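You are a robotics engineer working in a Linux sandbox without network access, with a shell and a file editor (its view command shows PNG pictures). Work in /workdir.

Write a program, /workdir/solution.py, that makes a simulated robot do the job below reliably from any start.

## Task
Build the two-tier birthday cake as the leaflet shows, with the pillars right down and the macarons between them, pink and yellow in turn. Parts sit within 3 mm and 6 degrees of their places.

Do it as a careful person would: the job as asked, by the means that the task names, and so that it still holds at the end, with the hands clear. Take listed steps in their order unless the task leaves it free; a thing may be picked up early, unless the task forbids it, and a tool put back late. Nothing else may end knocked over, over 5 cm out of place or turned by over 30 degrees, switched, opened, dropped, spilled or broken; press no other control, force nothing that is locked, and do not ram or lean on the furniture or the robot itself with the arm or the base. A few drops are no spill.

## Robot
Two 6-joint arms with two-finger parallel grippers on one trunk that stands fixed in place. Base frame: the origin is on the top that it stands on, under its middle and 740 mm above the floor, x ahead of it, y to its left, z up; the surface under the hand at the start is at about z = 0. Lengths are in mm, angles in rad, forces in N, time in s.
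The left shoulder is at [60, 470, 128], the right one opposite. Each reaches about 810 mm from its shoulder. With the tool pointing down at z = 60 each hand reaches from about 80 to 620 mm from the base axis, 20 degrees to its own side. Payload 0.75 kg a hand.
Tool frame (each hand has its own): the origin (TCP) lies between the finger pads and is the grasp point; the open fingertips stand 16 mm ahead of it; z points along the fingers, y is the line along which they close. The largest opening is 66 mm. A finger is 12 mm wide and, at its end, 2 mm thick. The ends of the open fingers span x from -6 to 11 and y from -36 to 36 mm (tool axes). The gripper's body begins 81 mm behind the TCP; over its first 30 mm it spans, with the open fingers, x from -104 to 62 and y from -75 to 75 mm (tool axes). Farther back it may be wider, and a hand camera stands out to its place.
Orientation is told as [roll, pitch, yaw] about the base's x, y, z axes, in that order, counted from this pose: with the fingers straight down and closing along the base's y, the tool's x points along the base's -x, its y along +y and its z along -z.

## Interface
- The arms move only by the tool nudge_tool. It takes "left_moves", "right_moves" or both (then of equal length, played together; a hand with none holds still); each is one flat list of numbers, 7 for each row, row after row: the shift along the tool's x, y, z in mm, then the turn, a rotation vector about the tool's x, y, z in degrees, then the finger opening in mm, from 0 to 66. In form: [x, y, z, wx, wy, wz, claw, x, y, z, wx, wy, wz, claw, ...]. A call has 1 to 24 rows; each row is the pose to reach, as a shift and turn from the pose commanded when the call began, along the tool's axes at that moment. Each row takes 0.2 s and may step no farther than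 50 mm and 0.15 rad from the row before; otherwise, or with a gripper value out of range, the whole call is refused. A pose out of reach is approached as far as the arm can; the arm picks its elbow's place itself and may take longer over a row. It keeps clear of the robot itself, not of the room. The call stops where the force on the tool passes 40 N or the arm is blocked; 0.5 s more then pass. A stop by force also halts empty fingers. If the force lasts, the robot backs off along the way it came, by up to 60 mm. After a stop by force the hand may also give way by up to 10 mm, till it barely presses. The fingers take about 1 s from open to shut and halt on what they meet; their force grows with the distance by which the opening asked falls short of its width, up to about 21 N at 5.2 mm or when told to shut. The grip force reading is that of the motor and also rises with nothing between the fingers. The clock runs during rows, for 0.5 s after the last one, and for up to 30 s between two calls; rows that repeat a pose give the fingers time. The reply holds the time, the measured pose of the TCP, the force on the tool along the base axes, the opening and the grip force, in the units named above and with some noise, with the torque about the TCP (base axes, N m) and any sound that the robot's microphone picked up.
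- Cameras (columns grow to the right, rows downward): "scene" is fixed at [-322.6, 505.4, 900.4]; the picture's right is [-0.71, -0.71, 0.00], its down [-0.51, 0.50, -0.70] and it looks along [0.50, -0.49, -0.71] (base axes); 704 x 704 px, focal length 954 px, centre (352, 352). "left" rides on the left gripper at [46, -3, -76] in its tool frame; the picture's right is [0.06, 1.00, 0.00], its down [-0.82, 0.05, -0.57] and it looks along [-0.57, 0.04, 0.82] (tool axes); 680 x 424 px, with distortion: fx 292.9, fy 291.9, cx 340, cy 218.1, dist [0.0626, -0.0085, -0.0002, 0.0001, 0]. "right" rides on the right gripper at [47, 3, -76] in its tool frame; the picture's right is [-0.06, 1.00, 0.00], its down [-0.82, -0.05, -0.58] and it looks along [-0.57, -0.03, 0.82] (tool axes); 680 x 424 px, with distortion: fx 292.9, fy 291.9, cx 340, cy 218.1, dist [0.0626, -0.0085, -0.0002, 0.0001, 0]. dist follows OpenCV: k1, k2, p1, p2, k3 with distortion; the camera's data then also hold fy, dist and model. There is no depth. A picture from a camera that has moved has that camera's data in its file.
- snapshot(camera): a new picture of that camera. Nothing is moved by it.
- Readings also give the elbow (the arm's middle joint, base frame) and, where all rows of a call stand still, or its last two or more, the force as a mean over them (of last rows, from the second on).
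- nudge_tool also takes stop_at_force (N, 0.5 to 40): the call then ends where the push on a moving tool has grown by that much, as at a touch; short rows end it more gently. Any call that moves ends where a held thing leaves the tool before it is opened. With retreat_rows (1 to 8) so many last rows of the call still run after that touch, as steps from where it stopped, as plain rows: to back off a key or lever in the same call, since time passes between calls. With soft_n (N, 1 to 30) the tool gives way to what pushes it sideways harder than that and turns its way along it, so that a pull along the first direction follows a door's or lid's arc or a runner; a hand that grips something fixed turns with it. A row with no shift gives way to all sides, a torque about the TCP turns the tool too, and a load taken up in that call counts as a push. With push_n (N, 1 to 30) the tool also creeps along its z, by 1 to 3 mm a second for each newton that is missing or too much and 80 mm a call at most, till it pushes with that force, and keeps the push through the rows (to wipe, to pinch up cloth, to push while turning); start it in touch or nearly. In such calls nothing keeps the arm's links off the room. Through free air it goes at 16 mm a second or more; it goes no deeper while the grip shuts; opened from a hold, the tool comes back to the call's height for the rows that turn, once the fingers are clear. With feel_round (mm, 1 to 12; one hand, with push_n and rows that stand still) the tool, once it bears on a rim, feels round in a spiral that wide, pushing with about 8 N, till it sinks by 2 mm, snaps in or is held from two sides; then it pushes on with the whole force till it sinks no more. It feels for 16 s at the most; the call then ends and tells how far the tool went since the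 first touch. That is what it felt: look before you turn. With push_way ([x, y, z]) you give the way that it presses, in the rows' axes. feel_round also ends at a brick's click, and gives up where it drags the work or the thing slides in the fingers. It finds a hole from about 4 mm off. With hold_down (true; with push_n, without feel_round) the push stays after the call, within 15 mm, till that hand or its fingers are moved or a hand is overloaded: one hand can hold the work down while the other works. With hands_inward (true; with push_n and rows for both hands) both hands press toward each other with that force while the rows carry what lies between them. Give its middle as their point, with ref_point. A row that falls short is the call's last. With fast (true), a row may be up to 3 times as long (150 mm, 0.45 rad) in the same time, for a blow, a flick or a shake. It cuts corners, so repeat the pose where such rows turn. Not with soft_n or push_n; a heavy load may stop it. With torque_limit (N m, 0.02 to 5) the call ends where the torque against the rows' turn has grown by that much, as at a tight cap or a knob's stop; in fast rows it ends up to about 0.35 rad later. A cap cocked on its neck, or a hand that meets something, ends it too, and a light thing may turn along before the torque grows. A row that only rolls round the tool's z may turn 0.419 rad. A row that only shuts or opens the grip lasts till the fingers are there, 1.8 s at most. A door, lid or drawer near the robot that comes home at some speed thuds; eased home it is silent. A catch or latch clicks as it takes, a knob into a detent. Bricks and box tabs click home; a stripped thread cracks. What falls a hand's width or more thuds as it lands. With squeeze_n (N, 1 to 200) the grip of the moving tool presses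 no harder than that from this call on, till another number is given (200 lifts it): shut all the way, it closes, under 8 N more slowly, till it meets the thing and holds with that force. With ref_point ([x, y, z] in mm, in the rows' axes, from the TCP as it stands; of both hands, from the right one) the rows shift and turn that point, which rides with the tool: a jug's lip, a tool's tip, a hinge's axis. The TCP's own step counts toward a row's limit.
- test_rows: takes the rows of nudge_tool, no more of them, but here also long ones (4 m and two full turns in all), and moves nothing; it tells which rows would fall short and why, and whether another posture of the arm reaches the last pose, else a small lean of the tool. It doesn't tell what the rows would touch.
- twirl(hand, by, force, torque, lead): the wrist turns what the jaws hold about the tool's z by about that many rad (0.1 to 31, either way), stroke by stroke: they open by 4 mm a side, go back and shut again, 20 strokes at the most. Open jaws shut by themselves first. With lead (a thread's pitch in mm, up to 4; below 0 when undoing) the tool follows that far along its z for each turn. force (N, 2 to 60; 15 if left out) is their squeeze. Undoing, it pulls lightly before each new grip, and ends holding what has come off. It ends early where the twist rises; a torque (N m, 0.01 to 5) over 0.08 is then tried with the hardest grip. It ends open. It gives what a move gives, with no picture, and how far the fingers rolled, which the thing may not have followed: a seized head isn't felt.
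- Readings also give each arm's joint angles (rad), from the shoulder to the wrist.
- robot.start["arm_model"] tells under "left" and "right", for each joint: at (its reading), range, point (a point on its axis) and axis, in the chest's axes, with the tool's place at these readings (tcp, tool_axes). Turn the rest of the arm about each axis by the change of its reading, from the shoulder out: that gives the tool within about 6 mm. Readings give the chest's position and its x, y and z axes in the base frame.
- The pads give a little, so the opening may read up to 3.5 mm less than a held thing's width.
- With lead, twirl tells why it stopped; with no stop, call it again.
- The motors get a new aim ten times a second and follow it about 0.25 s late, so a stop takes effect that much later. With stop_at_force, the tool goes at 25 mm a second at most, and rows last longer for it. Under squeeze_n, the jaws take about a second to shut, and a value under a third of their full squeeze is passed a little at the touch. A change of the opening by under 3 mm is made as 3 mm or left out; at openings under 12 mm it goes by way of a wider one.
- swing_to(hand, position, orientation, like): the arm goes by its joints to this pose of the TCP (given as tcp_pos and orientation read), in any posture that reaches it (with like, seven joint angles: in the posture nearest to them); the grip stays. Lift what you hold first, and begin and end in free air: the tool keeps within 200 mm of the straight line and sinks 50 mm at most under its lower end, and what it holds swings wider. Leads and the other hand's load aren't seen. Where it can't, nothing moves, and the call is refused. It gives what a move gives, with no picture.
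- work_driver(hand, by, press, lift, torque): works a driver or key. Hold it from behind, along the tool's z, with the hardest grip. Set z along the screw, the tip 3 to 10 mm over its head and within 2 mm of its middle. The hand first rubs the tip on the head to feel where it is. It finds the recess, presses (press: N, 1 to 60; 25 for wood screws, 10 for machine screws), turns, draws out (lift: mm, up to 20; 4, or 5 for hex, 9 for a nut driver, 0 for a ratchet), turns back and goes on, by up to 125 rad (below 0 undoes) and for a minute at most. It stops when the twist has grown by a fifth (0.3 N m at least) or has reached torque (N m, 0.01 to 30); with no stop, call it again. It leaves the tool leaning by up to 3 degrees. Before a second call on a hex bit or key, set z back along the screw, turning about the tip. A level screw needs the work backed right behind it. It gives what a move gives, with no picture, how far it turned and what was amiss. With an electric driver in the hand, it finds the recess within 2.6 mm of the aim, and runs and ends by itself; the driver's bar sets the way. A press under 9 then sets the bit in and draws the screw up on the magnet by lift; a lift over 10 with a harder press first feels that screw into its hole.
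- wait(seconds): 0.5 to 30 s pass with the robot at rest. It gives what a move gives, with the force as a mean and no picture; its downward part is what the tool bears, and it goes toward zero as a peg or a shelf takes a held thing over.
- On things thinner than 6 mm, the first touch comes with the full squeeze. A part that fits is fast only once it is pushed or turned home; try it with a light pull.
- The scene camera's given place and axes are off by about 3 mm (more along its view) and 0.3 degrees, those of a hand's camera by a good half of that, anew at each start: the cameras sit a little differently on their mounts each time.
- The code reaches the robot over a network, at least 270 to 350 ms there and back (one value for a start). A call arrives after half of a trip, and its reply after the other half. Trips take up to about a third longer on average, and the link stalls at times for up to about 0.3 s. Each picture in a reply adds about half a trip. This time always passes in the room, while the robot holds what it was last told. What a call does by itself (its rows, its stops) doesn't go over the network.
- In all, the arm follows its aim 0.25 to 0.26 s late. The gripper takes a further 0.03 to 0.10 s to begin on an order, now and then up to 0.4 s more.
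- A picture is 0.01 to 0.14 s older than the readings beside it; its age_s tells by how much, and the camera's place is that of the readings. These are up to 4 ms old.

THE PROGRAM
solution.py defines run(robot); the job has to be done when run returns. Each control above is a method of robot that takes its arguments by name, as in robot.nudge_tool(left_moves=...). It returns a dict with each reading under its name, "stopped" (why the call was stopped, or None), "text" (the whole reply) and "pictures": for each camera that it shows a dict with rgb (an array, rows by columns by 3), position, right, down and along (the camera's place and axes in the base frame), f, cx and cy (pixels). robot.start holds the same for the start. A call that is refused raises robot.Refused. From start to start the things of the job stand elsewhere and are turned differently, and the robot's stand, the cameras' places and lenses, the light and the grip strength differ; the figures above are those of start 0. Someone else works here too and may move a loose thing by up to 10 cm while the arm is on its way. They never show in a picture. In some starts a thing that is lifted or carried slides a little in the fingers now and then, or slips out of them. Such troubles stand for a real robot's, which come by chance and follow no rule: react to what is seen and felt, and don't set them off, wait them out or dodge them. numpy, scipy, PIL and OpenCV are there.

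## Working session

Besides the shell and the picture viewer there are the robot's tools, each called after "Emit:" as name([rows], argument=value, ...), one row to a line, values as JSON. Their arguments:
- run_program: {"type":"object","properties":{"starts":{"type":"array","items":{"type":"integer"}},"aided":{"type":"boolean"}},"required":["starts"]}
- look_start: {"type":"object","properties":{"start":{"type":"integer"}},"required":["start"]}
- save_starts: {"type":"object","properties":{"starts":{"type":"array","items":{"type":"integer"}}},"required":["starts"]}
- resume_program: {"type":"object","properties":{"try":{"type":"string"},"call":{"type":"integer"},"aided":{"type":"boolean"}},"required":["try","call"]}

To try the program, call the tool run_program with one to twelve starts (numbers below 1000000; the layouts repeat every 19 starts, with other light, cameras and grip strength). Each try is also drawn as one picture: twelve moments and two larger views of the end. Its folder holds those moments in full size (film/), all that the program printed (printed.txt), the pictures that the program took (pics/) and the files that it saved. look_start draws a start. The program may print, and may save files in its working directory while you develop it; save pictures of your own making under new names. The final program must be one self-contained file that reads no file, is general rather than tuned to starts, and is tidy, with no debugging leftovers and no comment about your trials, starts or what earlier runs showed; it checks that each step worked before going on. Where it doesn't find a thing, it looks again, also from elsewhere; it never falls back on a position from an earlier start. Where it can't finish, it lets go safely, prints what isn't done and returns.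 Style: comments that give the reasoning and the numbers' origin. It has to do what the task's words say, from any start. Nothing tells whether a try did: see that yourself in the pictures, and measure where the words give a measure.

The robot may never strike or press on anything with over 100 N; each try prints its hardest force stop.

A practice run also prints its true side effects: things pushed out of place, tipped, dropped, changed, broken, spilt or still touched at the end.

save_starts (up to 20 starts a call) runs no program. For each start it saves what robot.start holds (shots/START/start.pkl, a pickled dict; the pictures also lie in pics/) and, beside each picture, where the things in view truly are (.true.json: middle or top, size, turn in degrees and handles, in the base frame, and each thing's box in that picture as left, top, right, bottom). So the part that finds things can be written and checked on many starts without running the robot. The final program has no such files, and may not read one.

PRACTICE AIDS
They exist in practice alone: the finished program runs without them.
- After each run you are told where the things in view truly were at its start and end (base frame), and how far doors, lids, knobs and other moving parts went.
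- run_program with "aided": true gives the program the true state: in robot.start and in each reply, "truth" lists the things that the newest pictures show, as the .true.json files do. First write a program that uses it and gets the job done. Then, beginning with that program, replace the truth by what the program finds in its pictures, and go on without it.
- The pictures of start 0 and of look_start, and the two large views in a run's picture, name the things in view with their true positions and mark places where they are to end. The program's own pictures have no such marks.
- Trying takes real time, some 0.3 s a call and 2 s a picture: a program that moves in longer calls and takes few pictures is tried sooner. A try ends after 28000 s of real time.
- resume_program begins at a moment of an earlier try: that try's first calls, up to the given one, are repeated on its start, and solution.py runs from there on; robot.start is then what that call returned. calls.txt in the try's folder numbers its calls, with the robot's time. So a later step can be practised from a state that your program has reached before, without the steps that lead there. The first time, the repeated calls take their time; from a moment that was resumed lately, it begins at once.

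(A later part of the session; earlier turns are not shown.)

```bash
cd /workdir; cat src/40_things.py src/80_job.py
```

```text
# ------------------------------------------------------------------------------------------------
# The things. Their sizes are measured on the parts; their places on the leaflet's "from above".
# ------------------------------------------------------------------------------------------------

CAKE_TOP = 70.0
PILLAR_HOLES = np.array([[40.0, 40, CAKE_TOP], [-40, 40, CAKE_TOP], [-40, -40, CAKE_TOP], [40, -40, CAKE_TOP]])
MACARON_RING = 72.0
MACARON_HEIGHT = 21.0
RISER_TOP = 50.0
PLATE_RADIUS, RIM, RIM_TOP, TIER_TOP = 72.0, 3.5, 15.5, 46.0      # the tier's frame is on the plate's underside
STAR_HOLE = np.array([0.0, 0, TIER_TOP])
CANDLE_HOLES = np.array([STAR_HOLE + 30 * heading(k * np.pi / 2) for k in range(4)])


def drum(radius, low, high):
    return slab(0, 0, low, high, radius)


def slab(half_x, half_y, low, high, rounding=0.0, seat=np.eye(4)):
    """A solid to keep clear of: its pose, and the half sides, rounding and half height of a prism."""
    return seat @ pose([0, 0, (low + high) / 2]), (half_x, half_y, rounding, (high - low) / 2)


def cuboid(half_x, half_y, low, high):
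    return np.array(list(itertools.product((-half_x, half_x), (-half_y, half_y), (low, high))), float)


class Shape:
    """What a kind of thing looks like (pieces), what it is sought by (marks) and what room it takes (solids).

    Its whereabouts are a place, how far from that it can be, and within how many degrees it can be turned.
    """

    def __init__(self, name, pieces, solids, **measures):
        self.name, self.pieces, self.solids = name, pieces, solids
        self.marks, self.whereabouts = pieces, ([0, 0, 0], np.inf, 360)
        vars(self).update(measures)


def star_points():
    """The five points of the star, whose middle is 95.3 mm up the stick; they stand 20.7 mm out."""
    corners = ((20.7, 0), (10.5, np.pi / 5), (10.5, -np.pi / 5), (0.1, np.pi))
    return [("gold", np.array([(radius * np.sin(way + offset), side, 95.3 + radius * np.cos(way + offset))
                               for side in (-3.3, 3.3) for radius, offset in corners]))
            for way in np.arange(5) * 2 * np.pi / 5]


CAKE = Shape("large cake",
             [("blue", turned([(11, 94.8), (64, 95.0), (68.2, 93.3), (CAKE_TOP, 89.0)], 72))]
             + [("sponge", ring(7.5, CAKE_TOP, 24, hole)) for hole in PILLAR_HOLES],
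             [drum(96, 0, CAKE_TOP), drum(118, 0, 12)], spin=90)
RISER = Shape("riser", [], [drum(39, 0, RISER_TOP)])

# Of the parts: each is the same again after a turn of `spin` degrees about its z. It goes `spike`
# deep into its seat, and is `width` thick where it is gripped.
TIER = Shape("top tier",
             [("white", turned([(0, PLATE_RADIUS), (RIM_TOP, PLATE_RADIUS)], 48)),
              ("white", turned([(RIM_TOP, 46.6), (42, 46.6), (TIER_TOP, 42.6)], 36)),
              ("floor", ring(PLATE_RADIUS - RIM, RIM_TOP, 48))]
             + [("sponge", ring(4.6, TIER_TOP, 16, hole)) for hole in (*CANDLE_HOLES, STAR_HOLE)]
             + [("gold", turned([(4.2, 5), (5.7, 3)], 16, hole)) for hole in PILLAR_HOLES],
             [drum(46.6, 0, TIER_TOP), drum(PLATE_RADIUS, -8, RIM_TOP)],
             spin=90, spike=8.0, width=RIM_TOP, long=TIER_TOP)
TIER.marks = TIER.pieces[1:2] + TIER.pieces[3:]       # the plate's floor is as grey as the work top
SHELLS = [(MACARON_HEIGHT / 2 + side * height, radius) for side in (-1, 1) for height, radius in ((5.2, 17.8), (8.8, 15.6), (10.5, 11))]
MACARONS = {colour: Shape(colour + " macaron", [(colour, turned(SHELLS, 24))],
                          [drum(18, 0, MACARON_HEIGHT)], spin=15, spike=0.0, width=35.6, long=MACARON_HEIGHT)
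            for colour in ("pink", "yellow")}

# A rod's frame is at its tip, z along it; it may be gripped at the heights `holds`. Lying down, its
# axis is at the heights `lying` at both ends.
PILLAR = Shape("pillar",
               [("white", turned([(58, 7.9), (107, 7.9), (110, 5.3)], 20)),
                ("white", turned([(0, 3.4), (6, 6.15), (58, 6.15)], 20))],
               [drum(8, 58, 110), drum(6.1, 0, 58)],
               spin=15, spike=58.0, width=16.0, long=110.0, holds=(78.0, 92.0), lying=(8.0, 8.0))
CANDLE = Shape("candle",
               [("red", turned([(32, 4.6), (70.3, 4.6), (75.3, 1.2)], 16)), ("white", turned([(22, 7.1), (32, 7.1)], 16)),
                ("white", turned([(-0.6, 1), (5, 2.9), (22, 2.9)], 12))],
               [drum(4.5, 31, 81), drum(7, 22, 32), drum(2.8, 0, 22)],
               spin=15, spike=22.0, width=9.0, long=81.0, holds=(45.0, 56.0, 67.0), lying=(8.8, 3.9))
STAR = Shape("star",
             [("gold", turned([(0, 1), (5, 2.8), (22, 2.8)], 12)), ("gold", turned([(22, 7), (33, 7)], 16)),
              ("gold", turned([(33, 3.4), (85, 3.4)], 12))] + star_points(),
             [slab(20, 4, 96, 106), slab(13, 4, 78, 116), drum(3.4, 33, 85), drum(7, 22, 33), drum(2.8, 0, 22)],
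             spin=180, spike=22.0, width=7.0, long=116.0, holds=(46.0, 55.0, 64.0, 98.0), lying=(8.0, 3.8))
RODS = (PILLAR, CANDLE, STAR)

# The rods stand 4 mm above the work top, in the `slots` along their block.
PILLAR_BLOCK = Shape("pillar block", [("wood", cuboid(90, 25, 0, 36))], [slab(90, 25, 0, 36)],
                     spin=180, rod=PILLAR, slots=(-67.5, -22.5, 22.5, 67.5))
CANDLE_BLOCK = Shape("candle block", [("wood", cuboid(100, 25, 0, 26))], [slab(100, 25, 0, 26)],
                     spin=180, rod=CANDLE, slots=(-80.0, -40.0, 40.0, 80.0))
BLOCKS = (CANDLE_BLOCK, PILLAR_BLOCK)
ROD_FOOT = 4.0

# The leaflet's frame is at the middle of its lower edge, x into it. It faces the robot and leans back.
LEAFLET_FACE = pose((0, 0, 0), turn([0, np.radians(25), 0]))
LEAFLET = Shape("leaflet", [("white", apply(LEAFLET_FACE, cuboid(0.5, 210, 0, 297)))],
                [slab(50, 210, -50, 297, seat=LEAFLET_FACE @ pose([50, 0, 0]))],
                marks=[("white", cuboid(12, 210, 0, 8) + [12, 0, 0])], whereabouts=([520, 0, 0], 300, 75), spin=360)

# What is fixed: the robot's feet, its trunk, which leans back from its foot, and the kitchen's left
# wall, which may stand as near as just behind the left foot, where a folded arm's elbow would go.
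FIXTURES = Shape("fixtures", [], [slab(0, 0, 0, 85, 105, pose([60, side * 470, 0])) for side in (-1, 1)]
                 + [drum(55, 0, 50), slab(0, 0, 0, 800, 24, pose((0, 0, 0), turn([0, -0.2, 0]))),
                    slab(900, 100, 0, 1000, seat=pose([0, 700, 0]))])

# A finger's sections: z, from and to in x, and from and to in y counted from half the opening.
FINGER = np.array([[16.6, -1.15, 8.55, -0.3, 1.7], [-19.4, -15.9, 15.8, 4.0, 17.2]])
FINGER_ROOT = np.array([[-19.4, -15.9, 15.8, 4.0, 17.2], [-40, -24.5, 24.5, 6.5, 29], [-68, -24.5, 28, 8, 30]])
FINGER_ROOM = np.array([[16.6, -2, 9, 0, 2], [0, -8.5, 15, 0, 9.5], [-20, -16, 25, 1, 17.5], [-40, -24, 34, 3, 27],
                        [-80, -22, 26, 5, 28]])
PAD = np.array([3.6, 0.0, 9.0])      # the middle of the fingers' solid ends, where they hold best

# The rest of a hand as balls (x, y, z, radius): its rail, its two cameras and its body.
HAND_BALLS = np.array([(x, y, -90, 18) for x in (-7, 10) for y in np.linspace(-60, 60, 8)]
                      + [(50, 0, -84, 15), (-80, -12, -116, 36), (-80, 12, -116, 36), (-45, 0, -140, 26)]
                      + [(0, 0, z, 36) for z in (-130, -165, -200)], float)


def finger_corners(sections, opening, side):
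    return np.array([(x, side * (opening / 2 + y), section[0])
                     for section in sections for x in section[1:3] for y in section[3:5]])


def finger_balls():
    """Balls of 1 mm on the skin of one shut finger, closer together near its end."""
    balls = []
    for z in (16, 12, 8, 4, 0, -5, -10, -16, -23, -31, -40, -50, -62, -75):
        low_x, high_x, low_y, high_y = (np.interp(-z, -FINGER_ROOM[:, 0], column) for column in FINGER_ROOM.T[1:])
        apart = 4.5 if z > -12 else 8.0
        xs = np.linspace(low_x + 1, high_x - 1, int((high_x - low_x) / apart) + 2)
        ys = np.linspace(low_y + 1, high_y - 1, int((high_y - low_y) / apart) + 2)
        balls += [(x, y, z, 1.0) for x in xs for y in ys if x in (xs[0], xs[-1]) or y in (ys[0], ys[-1])]
    return np.array(balls)


FINGER_BALLS = finger_balls()


def hand_balls(opening):
    finger = FINGER_BALLS + [0, opening / 2, 0, 0]
    return np.vstack([finger, finger * [1, -1, 1, 1], HAND_BALLS])


def arm_bodies(arm, own):
    """The corners of convex bodies that make up the arm, or in its own pictures just the fingers."""
    tool, points, _ = arm.truly(arm.angles)
    bodies = [apply(tool, finger_corners(sections, arm.gap, side))
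              for sections in (FINGER, FINGER_ROOT) for side in (-1, 1)]
    if not own:
        cube = cuboid(1, 1, -1, 1)
        bodies += [apply(tool, ball[:3] + cube * ball[3]) for ball in HAND_BALLS]
        bodies += [np.vstack([points[j] + 35 * cube, points[k] + 35 * cube]) for j, k in ((1, 2), (2, 4))]
    return bodies


def thing_balls(shape):
    """A carried thing as balls, in its own frame."""
    balls = []
    for seat, (half_x, half_y, rounding, half_height) in shape.solids:
        radius = min(rounding + half_y, 10)
        heights = np.linspace(-1, 1, int(half_height / radius) + 2) * max(half_height - radius, 0)
        spots = ring(rounding - radius, 0, 24) if rounding > radius else np.outer([-1, 0, 1], [max(half_x - radius, 0), 0, 0])
        balls += [(*apply(seat, spot + UP * height), radius) for spot in np.unique(spots, axis=0) for height in heights]
    return np.array(balls)


def moved(frame, balls):
    return np.c_[apply(frame, balls[:, :3]), balls[:, 3]]


def apart(one, other):
    """The clearance between two sets of balls."""
    return (cdist(one[:, :3], other[:, :3]) - one[:, 3:] - other[:, 3]).min()


def arm_balls(arm, angles, opening, load=None):
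    """The whole arm as balls in the base frame; `load` is balls that ride with the tool."""
    tool, points, _ = arm.calibrated(angles)
    links = np.vstack([np.linspace(points[1], points[2], 8)[4:], np.linspace(points[2], points[4], 8)[1:]])
    hand = hand_balls(opening) if load is None else np.vstack([hand_balls(opening), load])
    return np.vstack([moved(tool, hand), np.c_[links, np.full(len(links), 36.0)]])


class Room:
    """The work top, these things and some loose balls, to measure clearance against."""

    def __init__(self, things, balls=None):
        solids = [(thing.drawn() @ seat, sizes) for thing in things for seat, sizes in thing.shape.solids]
        self.backs = np.linalg.inv([frame for frame, _ in solids])
        self.sizes = np.array([sizes for _, sizes in solids])
        self.owners = [thing for thing in things for _ in thing.shape.solids]
        self.balls = balls

    def distances(self, points, solids=slice(None)):
        """From each of these solids to each point; below zero the point is in it."""
        backs = self.backs[solids]
        local = np.abs(points @ backs[:, :3, :3].transpose(0, 2, 1) + backs[:, None, :3, 3])
        half_x, half_y, rounding, half_height = self.sizes[solids].T[..., None]
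        across = outside(local[..., 0] - half_x, local[..., 1] - half_y) - rounding
        return outside(across, local[..., 2] - half_height)

    def gaps(self, balls):
        """For each ball, the free way to the nearest thing, or to the work top."""
        gaps = np.minimum(self.distances(balls[:, :3]).min(axis=0), balls[:, 2])
        if self.balls is not None:
            gaps = np.minimum(gaps, (cdist(balls[:, :3], self.balls[:, :3]) - self.balls[:, 3]).min(axis=1))
        return gaps - balls[:, 3]

    def gap(self, balls):
        return self.gaps(balls).min()

    def in_sight(self, eye, points, owner=None):
        """Which points an eye sees, by walking along each line of sight as far as is surely free."""
        lengths = np.linalg.norm(eye - points, axis=1)
        ways, seen = np.full(len(points), 0.5), np.ones(len(points), bool)
        # A thing's outline grazes its own solids. Only the first of them hides it, when entered by 2 mm.
        slack = np.array([99.0 * (thing is owner) for thing in self.owners])[:, None]
        slack[slack.argmax()] = min(slack.max(), 2.0)
        for _ in range(22):
            free = (self.distances(points + (eye - points) * np.minimum(ways / lengths, 1)[:, None]) + slack).min(axis=0)
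            seen &= free > -0.8
            ways += np.maximum(free, 2.5)
        return seen


def outside(a, b):
    """The signed distance from the quarter plane where both are below zero."""
    return np.hypot(np.maximum(a, 0), np.maximum(b, 0)) + np.minimum(np.maximum(a, b), 0)


# ------------------------------------------------------------------------------------------------
# The job
# ------------------------------------------------------------------------------------------------

SETBACKS = 14
STOPOVER = 5.0        # mm of clearance that it is worth to set a part down twice
# A part may be 3 mm and 6 degrees off. At first only two thirds of that is let pass, since the
# measuring errs too; a part that has been set more than once has to pass with more.
LEEWAYS = (0.66, 0.66, 0.8, 0.9, 1.0)


class Step:
    """One part of the leaflet's steps: what goes where on which cake."""

    def __init__(self, shape, base, place, spin=0.0):
        self.shape, self.base, self.seat = shape, base, pose(place - UP * shape.spike, about_z(spin))
        self.part, self.tries = None, 0

    @property
    def done(self):
        if self.part is None or self.part.holder is not self.base:
            return False
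        sideways, rise, angle = mismatch(self.part, self.part.frame(), seat_on(self.base, self.seat))
        leeway = LEEWAYS[min(self.tries, len(LEEWAYS) - 1)]
        # A part in a hole, or on the pillars, can only be right or far off; a macaron can lie anywhere.
        if self.shape.spike:
            return max(sideways, rise) < 5 and angle < 6 * max(leeway, self.shape is not STAR)
        return sideways < 3 * leeway and rise < 5 and angle < 6


class Builder(Handler):
    def __init__(self, robot):
        super().__init__(robot)
        self.steps, self.step = [], None
        self.setbacks = []       # the step at which each of them came

    def read_leaflet(self):
        """Pillars, macarons, top tier, star, candles. Of like parts the far ones go first, while the way is free."""
        def far_first(places, arm):
            return sorted(places, key=lambda place: -length(apply(self.cake.frame(), place) - arm.shoulder))

        steps = [Step(PILLAR, self.cake, hole) for hole in far_first(PILLAR_HOLES, self.left)]
        for place in far_first(ring(MACARON_RING, CAKE_TOP, 4), self.right):
            steps.append(Step(MACARONS["pink" if abs(place[1]) > 1 else "yellow"], self.cake, place))
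        steps.append(Step(TIER, self.cake, UP * (CAKE_TOP - PILLAR.spike + PILLAR.long + TIER.spike)))
        steps.append(Step(STAR, self.tier, STAR_HOLE, np.pi / 2))
        return steps + [Step(CANDLE, self.tier, CANDLE_HOLES[k]) for k in (0, 3, 1, 2)]

    def next_step(self):
        """The first that is not done. What is under the top tier is out of reach once that is on."""
        if any(arm.held for arm in self.arms):
            return self.step
        steps = [step for step in self.steps if step.base is self.tier or self.tier.holder is not self.cake]
        return next((step for step in steps if not step.done and step.tries <= len(LEEWAYS)), None)

    def stopovers(self, step):
        """Where a part can wait for another grip: the star turned in its hole, other parts in a free seat."""
        if step.shape is STAR:
            return [step.seat @ pose(axes=about_z(spin)) for spin in np.radians([90, 60, 120, 30, 150])]
        return [other.seat for other in self.steps if other.shape is step.shape and other is not step and not other.done]

    def plan(self, step):
        """The part, the arm, the tool's pose and the seat to go to: its own, or a stopover if that is much easier."""
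        placed = [other.part for other in self.steps if other.done]
        parts = [thing for thing in self.things if thing.shape is step.shape and thing not in placed]
        if not parts or step.base not in self.things:
            raise Trouble(f"a {step.shape.name} or its place is not to be seen")
        # A part that is on the cake but not in its place would be in the way.
        parts = [part for part in parts if part.holder is step.base] or parts
        score, choice = self.choose_pick(parts, seat_on(step.base, step.seat))
        found = (score, choice and (*choice, step.seat))
        for seat in self.stopovers(step):
            if found[0] < ENOUGH_GAP - 2 - STOPOVER:
                waiting = Thing(step.shape, seat_on(step.base, seat), step.base)
                onward = self.choose_pick([waiting], seat_on(step.base, step.seat), found[0] + STOPOVER, parts)[0]
                score, choice = self.choose_pick(parts, waiting.frame(), found[0] + STOPOVER) if onward > NONE[0] else NONE
                found = best([found, (min(score, onward) - STOPOVER, choice and (*choice, seat))])
        if found[1] is None:
            raise Trouble(f"neither hand can bring a {step.shape.name} to its place")
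        dbg('   choice %.1f' % found[0], 'STOPOVER' * (found[1][3] is not step.seat))
        return found[1]

    def do(self, step):
        arm, seat = next((arm for arm in self.arms if arm.held), None), step.seat
        if arm is None and step.shape is TIER:
            arm = self.pick_tier(seat_on(step.base, seat))
        elif arm is None:
            thing, arm, tool, seat = self.plan(step)
            dbg('PICK', thing.shape.name, arm.side, gname(inverse(thing.frame()) @ tool), 'call', self.robot.n, self.robot.t)
            self.pick(arm, thing, tool)
        if step.shape is not TIER:
            seats = (seat for seat in [seat, step.seat] + self.stopovers(step)
                     if best_setting(arm, self.room(), step.shape, seat_on(step.base, seat), inverse(arm.held.local)) is not NONE)
            seat = next(seats, None)
        if seat is None:
            self.lay_aside(arm)
            raise Trouble(f"the {step.shape.name} cannot be set down as it is held")
        for other in self.steps:
            other.part = arm.held if other is step else None if other.part is arm.held else other.part
        self.set_down(arm, step.base, seat)
        step.tries += 1
        self.left.shunned, self.right.shunned = [], []

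    def inspect(self, base):
        parts = [step.part for step in self.steps if step.base is base]
        top = base.place + UP * (CAKE_TOP + 60 if base is self.cake else TIER_TOP + 100)
        self.check_seats(self.circle(top, ((-0.8, 0.6), (0.8, 0.6)), (190, 240, 290)), base, [part for part in parts if part])

    def work(self):
        """Does the steps in their order, with a look at all that is done before the top tier and at the end."""
        inspected = False
        while True:
            self.step = step = self.next_step()
            dbg('=== STEP', step and self.steps.index(step), 'call', self.robot.n, 't', self.robot.t, keep(self))
            if not inspected and (step is None or step.shape is TIER and self.tier.holder is None):
                self.inspect(self.tier if step is None else self.cake)
                inspected = True
            elif step is None:
                return
            else:
                self.do(step)
                inspected = False

    def recover(self):
        """After a setback: feels what the hands still hold, and looks at everything anew."""
        self.take(self.robot.wait(seconds=0.5))
        for arm in self.arms:
            if arm.held and arm.read_gap < LEAST_GAP * arm.held.shape.width:
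                self.things.remove(arm.held)
                arm.held.put(NOWHERE)
                arm.held = None
        for arm in self.arms:
            if arm.held and (self.setbacks.count(self.step) > 2 or droop_in(arm) > MOST_DROOP):
                self.lay_aside(arm)
            if not arm.held:
                self.rest(arm)
                arm.opening = WIDE_OPEN
        self.take_stock(self.survey())

    def build(self):
        while len(self.setbacks) < SETBACKS:
            try:
                if self.steps:
                    self.recover()
                else:
                    for arm in self.arms:
                        self.anchor(arm)
                    for arm in self.arms:
                        self.rest(arm)
                    self.get_bearings()
                    self.steps = self.read_leaflet()
                return self.work()
            except (Trouble, self.robot.Refused) as trouble:
                print(f"Setback: {trouble}")
                dbg('!!! SETBACK', trouble, 'call', self.robot.n, 't', self.robot.t)
                self.setbacks.append(self.step)
                for arm in self.arms:
                    arm.shunned.append(arm.tool)

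    def leave(self):
        """Lets go of what is still held, takes the hands away and tells what is not done."""
        for arm in self.arms:
            try:
                if arm.held:
                    self.lay_aside(arm)
                self.rest(arm)
            except (Trouble, self.robot.Refused) as trouble:
                print(f"The {arm.side} hand is not clear: {trouble}")
        undone = [step.shape.name for step in self.steps if not step.done] if self.steps else ["everything"]
        print("Not done: " + ", ".join(undone) if undone else "The cake is built.")


def run(robot):
    builder = Builder(robot)
    builder.build()
    builder.leave()
```

```bash
cd /workdir; cat src/70_skills.py
```

```text
# ------------------------------------------------------------------------------------------------
# Handling
# ------------------------------------------------------------------------------------------------

# How far a part may sit from where it was gripped (mm and rad, in the tool's axes), and from where it
# was seen to have slipped to. The pads centre it in y.
AS_GRIPPED = np.array([0.6, 0.5, 0.6, 0.01, 0.01, 0.01])
AS_SLIPPED = np.array([2.5, 0.6, 2.5, 0.02, 0.06, 0.02])
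WIDE_VIEW = (290, 340, 400)      # from this far a camera has all of a cake in its picture
NEAR_VIEW = (150, 190, 240, 300)
# N of squeeze. Cake and macarons dent from 7 N on, and the limit is passed by a newton or two.
FULL_SQUEEZE, MACARON_SQUEEZE, TIER_SQUEEZE = 200.0, 4.0, 4.9
CARRYING_SQUEEZE = 1.13  # times the tier's squeeze, once its weight pries at the fingers with 6 to 7 N
USUAL_STRENGTH = 20.0   # N of a gripper that is shut all the way
LEAST_GAP = 0.35        # of a held part's width; pads and soft parts give, and the opening is read at the tips
CARRIED_SQUASH = 0.19   # the tier is this much lower while it hangs in the fingers, and springs back
# Guesses at how a part has slipped: its slide down and away from the camera (mm), its swing (rad), and the odds of that.
SLIPS = ((0, 0, 0, 0.85), (10, 0, 0, 0.85), (0, -8, 0, 0.7), (0, 8, 0, 0.7),
         *((slide, 0, swing, 0.7) for slide in (0, 10) for swing in (-0.3, 0.3)))
# A drooping plate pries the fingers apart: they read LEVEL_GAP if it is level, and its rim is 20 mm deep in them.
LEVEL_GAP, DROOP_PER_MM = 10.3, 1 / 20


def in_hand(arm, local, spread):
    """Expects the held part at this pose in the tool's frame, but for a slide on the pads and a turn about them."""
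    thing = arm.held
    thing.put(arm.tool @ local, arm, thing.error.value[6])
    thing.doubt(spread + np.eye(6)[3] * 0.05 * (thing.shape is TIER), arm.tool[:3, :3], apply(inverse(local), PAD))
    # It sinks most easily along itself, and the star can roll about its stick.
    thing.error.cov[2, 2] += 1.0
    thing.error.cov[5, 5] += 0.04 ** 2 * (thing.shape is STAR)
    return thing


def droop_in(arm):
    return DROOP_PER_MM * max(arm.read_gap - LEVEL_GAP, 0) * arm.keeps_level


def mismatch(thing, frame, seat):
    """How far a part's pose is from its seat: its middle sideways and upward in mm, and its turn in degrees."""
    offset, middle = inverse(seat) @ frame, UP * thing.shape.long / 2
    shift = apply(offset, middle) - middle
    twist = wrap(np.degrees(bearing(offset[:3, 0])), thing.shape.spin) if thing.shape.spin > 15 else 0
    return length(shift[:2]), shift[2], np.hypot(np.degrees(np.arccos(min(offset[2, 2], 1))), twist)


def seat_on(base, seat):
    """A seat's pose in the base frame; it sinks with its base's squash."""
    return shifted(base.frame() @ seat, -UP * base.error.value[6] * (TIER_TOP - 8))


class Handler(Finder):
    """Takes parts and sets them down, looking at each step."""

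    lift = None       # the tool's poses with which the tier was last lifted
    droop = 0.0       # how far it hung down when that was last felt

    def choose_pick(self, things, seat, least=-np.inf, gone=()):
        """The part, the arm and the tool's pose that serve best to fill a seat, if their score is over `least`."""
        shape = things[0].shape
        grips = sorted(grips_of(shape), key=lambda grip: -firmness(shape, grip))
        room, rooms = self.room([*things, *gone]), {thing: self.room([thing, *gone]) for thing in things}
        found = (least, None)
        near, far = sorted(self.arms, key=lambda arm: length(arm.shoulder - things[0].place))
        for (arm, detour), grip in itertools.product(((near, 0), (far, 2)), grips):
            merit = firmness(shape, grip) - detour
            if found[0] < ENOUGH_GAP - 1.5 + merit:
                setting = best_setting(arm, room, shape, seat, grip)[0]
                for thing in things if setting + merit > found[0] else ():
                    picking, tool = best_pick(arm, rooms[thing], thing, grip)
                    found = best([found, (min(setting, picking) + merit, (thing, arm, tool))])
        return found if found[1] else NONE

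    def watch(self, arm, tools, targets, distances):
        """Posts the other hand's camera where it sees the targets from across this hand's own view.

        This hand will go through these poses meanwhile; the first is the one to be seen best.
        Returns the arms whose cameras see the work.
        """
        helper, targets = self.other(arm), np.atleast_2d(targets)
        busy = [arm.solve(tool, arm.angles) for tool in tools]
        own = heading(bearing(targets.mean(axis=0) - apply(tools[0], arm.camera[:3, 3])))
        helper.opening = WIDE_OPEN
        if self.post(helper, targets, lambda sight: 2 * abs(np.cross(sight, own)[2]) - 2 * abs(sight[2] + 0.6), distances, busy):
            return [arm, helper]
        dbg('   NO HELPER')
        return [arm]

    # Taking and letting go

    def close_in(self, arm, thing, grip, ways, eyes):
        """Brings the open fingers around a part, with a look at it from each of these ways back."""
        # A rod's distance hardly shows from the side; that of its block and the other rods in it does.
        base = thing.holder if getattr(thing.holder, "shape", None) in BLOCKS else thing
        for way in ways:
            self.move(arm, backed(taking(thing, grip), way))
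            doubt = 3.0 if way == ways[0] else 1.5
            group = [on_top(base, doubt, 0.01 * doubt * (base.shape.spin > 15 or is_lying(base.frame())))]
            group += [on_top(rod, 0.4) for rod in self.riders(base)]
            views = [self.look(eye, arm) for eye in eyes]
            # Far from the cake an arm may be 1.5 mm higher or lower than is thought; that must not pass for distance.
            views[0].error.cov[:3, :3] += np.outer(arm.tool[2, :3], arm.tool[2, :3]) * 1.5 ** 2
            dbg('      close', record(self, views, [thing, *(other for other in group if other is not thing)]))
            if best_agreement(self.measure(views, group), thing) < BORNE_OUT:
                self.move(arm, backed(arm.tool, max(STAND_OFF - way, 1)))
                raise Trouble(f"the {thing.shape.name} is not where it was")
        tool = taking(thing, grip)
        self.move(arm, tool, step=8.0)
        miss = self.settle(arm, tool, PAD, sideways=1.2, upright=1.5, tries=6)
        dbg('   around', miss, self.robot.near(thing))
        if length(miss) > 3.5:
            self.move(arm, backed(tool, STAND_OFF))
            raise Trouble(f"the fingers do not get around the {thing.shape.name}")

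    def holds(self, arm, shape):
        return LEAST_GAP * shape.width < arm.read_gap < shape.width + 4

    def shut_on(self, arm, thing, squeeze):
        opening = arm.opening
        self.grip(arm, 0, squeeze_n=squeeze)
        if not self.holds(arm, thing.shape):
            dbg('   shut at', arm.read_gap)
            self.grip(arm, opening)
            self.move(arm, backed(arm.tool, STAND_OFF), step=12.0)
            raise Trouble(f"the fingers did not get the {thing.shape.name}")
        # The pads have pushed it to their middle.
        local = inverse(arm.tool) @ thing.frame()
        aside = apply(local, apply(inverse(local), PAD) * UP)[1]
        thing.put(arm.tool @ shifted(local, [0, -aside, 0]), arm)
        arm.held, arm.hold = thing, (thing.local, AS_GRIPPED)

    def let_go(self, arm, holder=None):
        """Opens the fingers and draws them back; the part stays with its new holder."""
        thing, arm.held = arm.held, None
        if thing.holder is arm:
            thing.put(thing.frame(), holder)
        self.grip(arm, thing.shape.width + PLAY)
        self.move(arm, backed(arm.tool, OFF_THE_PLATE if thing.shape is TIER else STAND_OFF), step=12.0)

    def note_slip(self, arm, views):
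        """Tries whether the part fits the pictures clearly better at a clearly different spot in the fingers."""
        def trial(local, spread, reaches):
            tally = self.match(views, [in_hand(arm, local, spread)], reaches)
            for view in views:
                view.error.value = view.arm.bias.copy()
            count = sum(borne_out.sum() for _, borne_out in tally.values())
            return agreement(tally, thing), agreement(tally, thing) * np.sqrt(count)

        thing, (was, spread) = arm.held, arm.hold
        hinge, down = np.eye(3)[0 if thing.shape is TIER else 1], -arm.tool[2, :3] * [1, 0, 1]
        share, score = trial(was, spread, (8, 4, 2))
        found, points = (score, arm.hold), thing_balls(thing.shape)[:, :3]
        sights = np.array([unit(point - arm.camera[:3, 3]) for point in apply(was, points)])
        for slide, away, swing, odds in SLIPS:
            if share < (0.6 if swing or away else 0.85):
                pivot = PAD + slide * down + away * unit(PAD - arm.camera[:3, 3])
                seen, score = trial(pose(pivot, turn(hinge * swing)) @ pose(-PAD) @ was, 2 * AS_SLIPPED, (24, 12, 4, 2))
                # A change along the line of sight hardly shows, and is too easily imagined.
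                if np.linalg.norm(np.cross(apply(thing.local, points) - apply(was, points), sights), axis=1).mean() < 2.0:
                    seen, odds = 0, 0.58
                share, found = max(share, seen), best([found, (odds * score, (thing.local, AS_SLIPPED))])
        dbg('      hyp', 'SLIPPED' * (found[1] is not arm.hold), '%.2f' % share)
        arm.hold = found[1]

    def gauge(self, arm, eyes, others=()):
        """Measures how a part sits in the fingers, along with other things that are in view."""
        thing, views = arm.held, [self.look(eye, arm) for eye in eyes]
        if not self.holds(arm, thing.shape):
            raise Trouble(f"the {thing.shape.name} has slipped out")
        dbg('      gauge', record(self, views, [thing, *others]), (was := arm.hold[0]) is None or '')
        self.note_slip(arm, views)
        tally = self.measure(views, [in_hand(arm, *arm.hold), *others])
        if thing.shape is TIER:       # it keeps sinking a little
            arm.hold = (thing.local, AS_SLIPPED)
        dbg('      slip', apply(inverse(was) @ thing.local, apply(inverse(was), PAD)) - apply(inverse(was), PAD), np.degrees(turn_of(inverse(was) @ thing.local)), 'gap', arm.read_gap)
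        if best_agreement(tally, thing) < 0.3:
            raise Trouble(f"the {thing.shape.name} is not to be seen in the fingers")
        return tally

    def pick(self, arm, thing, tool):
        shape, grip = thing.shape, inverse(thing.frame()) @ tool
        self.rest(self.other(arm))
        # The fingers open as wide as leaves them no less room outside than inside.
        room = self.room([thing])
        arm.opening = shape.width + max((18, 14, PLAY), key=lambda play: min(
            play / 2, room.gap(moved(raised(tool), hand_balls(shape.width + play))) + 1))
        self.travel(arm, backed(tool, LOOK_OFF))
        self.close_in(arm, thing, grip, (LOOK_OFF, STAND_OFF, 14.0), [arm])
        rise = 12 if is_lying(thing.frame()) or not shape.spike else shape.spike + 14
        self.shut_on(arm, thing, FULL_SQUEEZE if shape in RODS else MACARON_SQUEEZE)
        if not self.move(arm, shifted(arm.tool, UP * rise), step=10.0):
            raise Trouble(f"the {shape.name} did not come up")
        self.gauge(arm, [arm])

    def pick_tier(self, seat):
        tier = self.tier
        if tier not in self.things or self.cake not in self.things:
            raise Trouble("a cake is not to be seen")
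        room = self.room([tier])
        choices = [(best_carrying(arm, room, tier.frame(), seat), arm) for arm in self.arms]
        (_, grip), arm = max(choices, key=lambda choice: choice[0][0] - 0.005 * length(choice[1].shoulder - tier.place))
        if grip is None:
            raise Trouble("neither hand can bring the top tier to its place")
        dbg('PICK tier', arm.side, _, np.degrees(bearing((tier.frame() @ grip)[:3, 2])), grip[2, 1], 'call', self.robot.n, self.robot.t)
        lift = lifting(tier.frame() @ grip)
        self.rest(self.other(arm))
        # The tier leaves a newton between sagging and denting, and a stronger gripper passes its limit by more.
        self.grip(arm, 0, squeeze_n=FULL_SQUEEZE)
        squeeze = TIER_SQUEEZE * np.sqrt(USUAL_STRENGTH / np.clip(arm.squeeze, 15, 27))
        dbg('   strength', arm.squeeze, squeeze)
        arm.opening = OPEN_FOR_PLATE
        self.travel(arm, backed(lift[0], 70))
        eyes = self.watch(arm, [lift[0], lift[-1]], tier.place + UP * 52, WIDE_VIEW)
        self.close_in(arm, tier, inverse(tier.frame()) @ lift[0], (70, 30), eyes)
        self.lift = lift = lifting(tier.frame() @ grip)
        self.shut_on(arm, tier, float(squeeze))
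        # The grip tightens only slowly as the weight comes on it, so the lift is slow and has a pause.
        for stages in (lift[1:3], lift[3:]):
            self.roll(arm, stages)
            self.take(self.robot.wait(seconds=1.5))
        # A limit nearer to what the weight pries with lets the fingers yield less to a jolt; one over it would crush.
        firmer = min(CARRYING_SQUEEZE * squeeze, arm.squeeze - 0.7)
        if firmer > squeeze:
            self.grip(arm, 0, squeeze_n=float(firmer))
        self.droop, arm.hold = 0.0, (inverse(grip), AS_SLIPPED)
        self.feel_droop(arm)
        self.gauge(arm, eyes)
        dbg('   seen droop %.1f squash %.3f' % (np.degrees(np.arccos(min(tier.frame()[2, 2], 1))), tier.error.value[6]), self.robot.near(tier))
        return arm

    def roll(self, arm, stages):
        """Goes up or down through stages of the tier's lift. Its rolling rim can pass for a slip, which stops a call."""
        for _ in range(3):
            rises = [tool[2, 3] - arm.tool[2, 3] for tool in stages]
            if self.move(arm, *[tool for tool, rise in zip(stages, rises) if rise * rises[-1] >= 0], step=3.0):
                break

    def feel_droop(self, arm):
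        """Follows how the tier hangs in the fingers by how far it has pried them apart."""
        dbg('   held droop %.1f gap %.1f gf %.1f' % (np.degrees(droop_in(arm)), arm.read_gap, arm.squeeze))
        if droop_in(arm) > MOST_DROOP or not self.holds(arm, TIER):
            raise Trouble("the top tier is not held well")
        hinge = arm.tool[:3, :3].T @ np.cross(UP, arm.tool[:3, 2])
        arm.hold = (pose(PAD, turn(hinge * (droop_in(arm) - self.droop))) @ pose(-PAD) @ arm.hold[0], AS_SLIPPED)
        self.droop = droop_in(arm)
        self.tier.put(arm.tool @ arm.hold[0], arm, CARRIED_SQUASH)

    def carry(self, arm, *corners):
        """Moves the tier a short way at a time, so that it is felt in time if it sags."""
        for corner in corners:
            start = arm.tool
            for part in np.linspace(0, 1, int(span(start, corner) / 80) + 2)[1:]:
                if not self.move(arm, between(start, corner, part), step=10.0):
                    raise Trouble(f"the {arm.side} arm was held up on its way")
                self.feel_droop(arm)

    def put_back(self, arm):
        """Undoes the tier's lift. The fingers open half way down, for rolling back would wring the plate."""
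        stand, lift = shifted(self.riser.frame(), UP * RISER_TOP), self.lift
        if length((arm.tool - lift[-1])[:2, 3]) > 15:
            self.move(arm, *high_way(arm.tool, lift[-1], droop_in(arm)), step=8.0)
        self.roll(arm, lift[:1:-1])
        arm.held = None
        self.tier.put(stand, squash=0.02)
        self.tier.may_lean = True       # the ring may have been dragged to under one of its sockets
        self.grip(arm, 21)
        self.move(arm, *lift[1::-1], step=4.0)
        self.grip(arm, OPEN_FOR_PLATE)
        self.move(arm, backed(arm.tool, 70), step=8.0)

    # Setting down

    def lay_aside(self, arm):
        """Lowers a part onto a free spot of the work top, so that it does not fall when let go."""
        if arm.keeps_level:
            return self.put_back(arm)
        thing, side = arm.held, np.sign(arm.shoulder[1])
        room, found, balls = self.room(), NONE, thing_balls(thing.shape)
        for x, y, spin in itertools.product(range(120, 421, 30), range(80, 411, 30), range(-180, 180, 45)):
            tool = pose([x, side * y, 0], about_z(np.radians(spin)) @ arm.tool[:3, :3])
            lowest = moved(tool, np.vstack([moved(thing.local, balls), hand_balls(thing.shape.width + PLAY)]))
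            tool = shifted(tool, UP * (1 - (lowest[:, 2] - lowest[:, 3]).min()))
            around = room.distances(apply(tool @ thing.local, balls[:, :3])).min()
            if min(around, 110) > found[0]:
                fits = ease(arm, room, [(raised(tool), 40), (shifted(tool, 50 * UP), 40), (backed(tool, STAND_OFF), 40)])
                found = best([found, (min(around, 110) + fits - ENOUGH_GAP, tool)])
        if found is NONE:
            raise Trouble(f"there is no place to lay the {thing.shape.name} aside")
        self.travel(arm, shifted(found[1], 50 * UP))
        self.move(arm, found[1], step=5.0)
        self.let_go(arm)

    def set_down(self, arm, base, seat):
        """Puts the held part into its seat, which is a pose in the frame of the base."""
        thing = arm.held
        shape = thing.shape
        if shape is TIER:
            frame = nearest(spun(shape, seat_on(base, seat)), thing.frame())
        else:
            frame = best_setting(arm, self.room(), shape, seat_on(base, seat), inverse(thing.local))[1]
        seat = seat @ inverse(seat_on(base, seat)) @ frame

        def tool_at(rise):
            return shifted(seat_on(base, seat), UP * rise) @ inverse(thing.local)

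        def miss():
            # The rods that are in the base help to tell where it is. They themselves stay as they were measured.
            marks = [rod.doubt([0.7, 0.7, 0.3, 0.01, 0.01, 0]) for rod in self.riders(base) if rod.shape in RODS]
            tally = self.gauge(arm, eyes, [on_top(base, 2.0, 0.005), *marks])
            for rod in marks:
                rod.error.value[:] = 0
            if best_agreement(tally, base) < BORNE_OUT:
                raise Trouble(f"the {base.shape.name} is not where it was")
            dbg('   miss', np.round(mismatch(thing, thing.frame(), seat_on(base, seat)), 2), 'agree %.2f %.2f' % (agreement(tally, thing), agreement(tally, base)), self.robot.near(thing))
            return mismatch(thing, thing.frame(), seat_on(base, seat))

        if shape is TIER:
            self.rest(self.other(arm), priority=False)
            self.carry(arm, *high_way(arm.tool, tool_at(shape.spike + HOVER), self.droop))
            self.carry(arm, tool_at(shape.spike + HOVER))
        else:
            # The large cake may have been moved; that is seen from above all that stands on it.
            if base is self.cake and self.try_travel(arm, tool_at(shape.spike + LOOK_OFF)):
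                tally = self.match([self.look(arm, arm)], [on_top(base, 3.0, 0.005)], (12, 7, 4, 2))
                dbg('      high %.2f' % agreement(tally, base, BORNE_OUT), base.error.value[:2])
                base.error.value[:] = 0
                if agreement(tally, base, BORNE_OUT) < 0.2:
                    raise Trouble("the large cake is not where it was")
            self.travel(arm, tool_at(shape.spike + HOVER))
        rim = apply(frame, UP * shape.spike)
        if shape in RODS:
            targets = rim + np.outer([2, 7, 12, 22, 30], UP)
        else:
            targets = rim + (ring(60, 25, 8) if shape is TIER else ring(18, 12, 12))
        tools = [tool_at(shape.spike + 3), tool_at(0), backed(tool_at(0), STAND_OFF)]
        eyes = self.watch(arm, tools, targets, WIDE_VIEW if shape is TIER else NEAR_VIEW)
        miss()
        # Each small move ends a little differently, so what is not good enough is tried again.
        misses = 0
        for attempt in range(8):
            if misses > 2:
                raise Trouble(f"the {shape.name} does not go into its place")
            over = tool_at(shape.spike + (3.5 if shape.spike else 2.5))
            self.move(arm, over, step=6.0)
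            self.settle(arm, over, thing.local[:3, 3], tries=3)
            sideways, rise, angle = miss()
            tip = length((thing.place - seat_on(base, seat)[:3, 3])[:2]) if shape.spike else sideways
            if tip > 0.9 + 0.15 * attempt or angle > 2.0 + 0.2 * attempt:
                continue
            # The cake is never pressed: parts are let go just over their seat, and settle by their weight.
            if self.lower(arm, tool_at) if shape.spike else rise < 4.5:
                if shape is not TIER or miss()[1] < 3.5:
                    break
            if shape.spike:       # it was held up, so it is not quite where it was thought to be
                arm.hold, misses = (thing.local, AS_SLIPPED), misses + 1
        else:
            raise Trouble(f"the {shape.name} could not be aimed at its place")
        self.let_go(arm, base)
        thing.put(nearest(spun(shape, seat_on(base, seat)), base.frame()), base, 0.02 * (shape is TIER))
        self.check_seats([self.look(eye) for eye in eyes], base, [thing])

    def lower(self, arm, tool_at):
        """Goes down in stages, short ones at first. The arm gives about 1 mm for each newton, so it lags
        where the part is held up, well before that dents the cake; then it goes back."""
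        spike = arm.held.shape.spike
        for rise in [spike - way for way in (5, 9, 13, 28, 43) if way < spike - 2] + [1.0]:
            free = self.move(arm, tool_at(rise), step=4.0)
            dbg('   lowered %.1f' % rise, arm.tool[:3, 3] - tool_at(rise)[:3, 3], self.robot.last[arm.side + '_contact_force'], self.robot.near(arm.held))
            if not free or arm.tool[2, 3] - tool_at(rise)[2, 3] > 4.0:
                self.move(arm, tool_at(spike + 6), step=5.0)
                return False
        return True

    def check_seats(self, views, base, things):
        """Measures how parts sit in their base. One that is not there is no longer known."""
        for thing in things:
            thing.doubt([2, 2, 2, 0.04, 0.04, 0.06 * (thing.shape.spin > 15)], pivot=UP * thing.shape.spike)
        dbg('      check', record(self, views, [on_top(base, 1.5, 0.005), *things]))
        tally = self.measure(views, [on_top(base, 1.5, 0.005), *things])
        for thing in things:
            dbg('   seated', thing.shape.name, thing.local[:3, 3], np.degrees(turn_of(thing.local)), 'squash %.3f' % thing.error.value[6], 'agree %.2f %.2f' % (agreement(tally, thing), agreement(tally, base)), self.robot.near(thing))
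            if best_agreement(tally, thing, BORNE_OUT) < 0.3:
                raise Trouble(f"a {thing.shape.name} is not where it was put")
```

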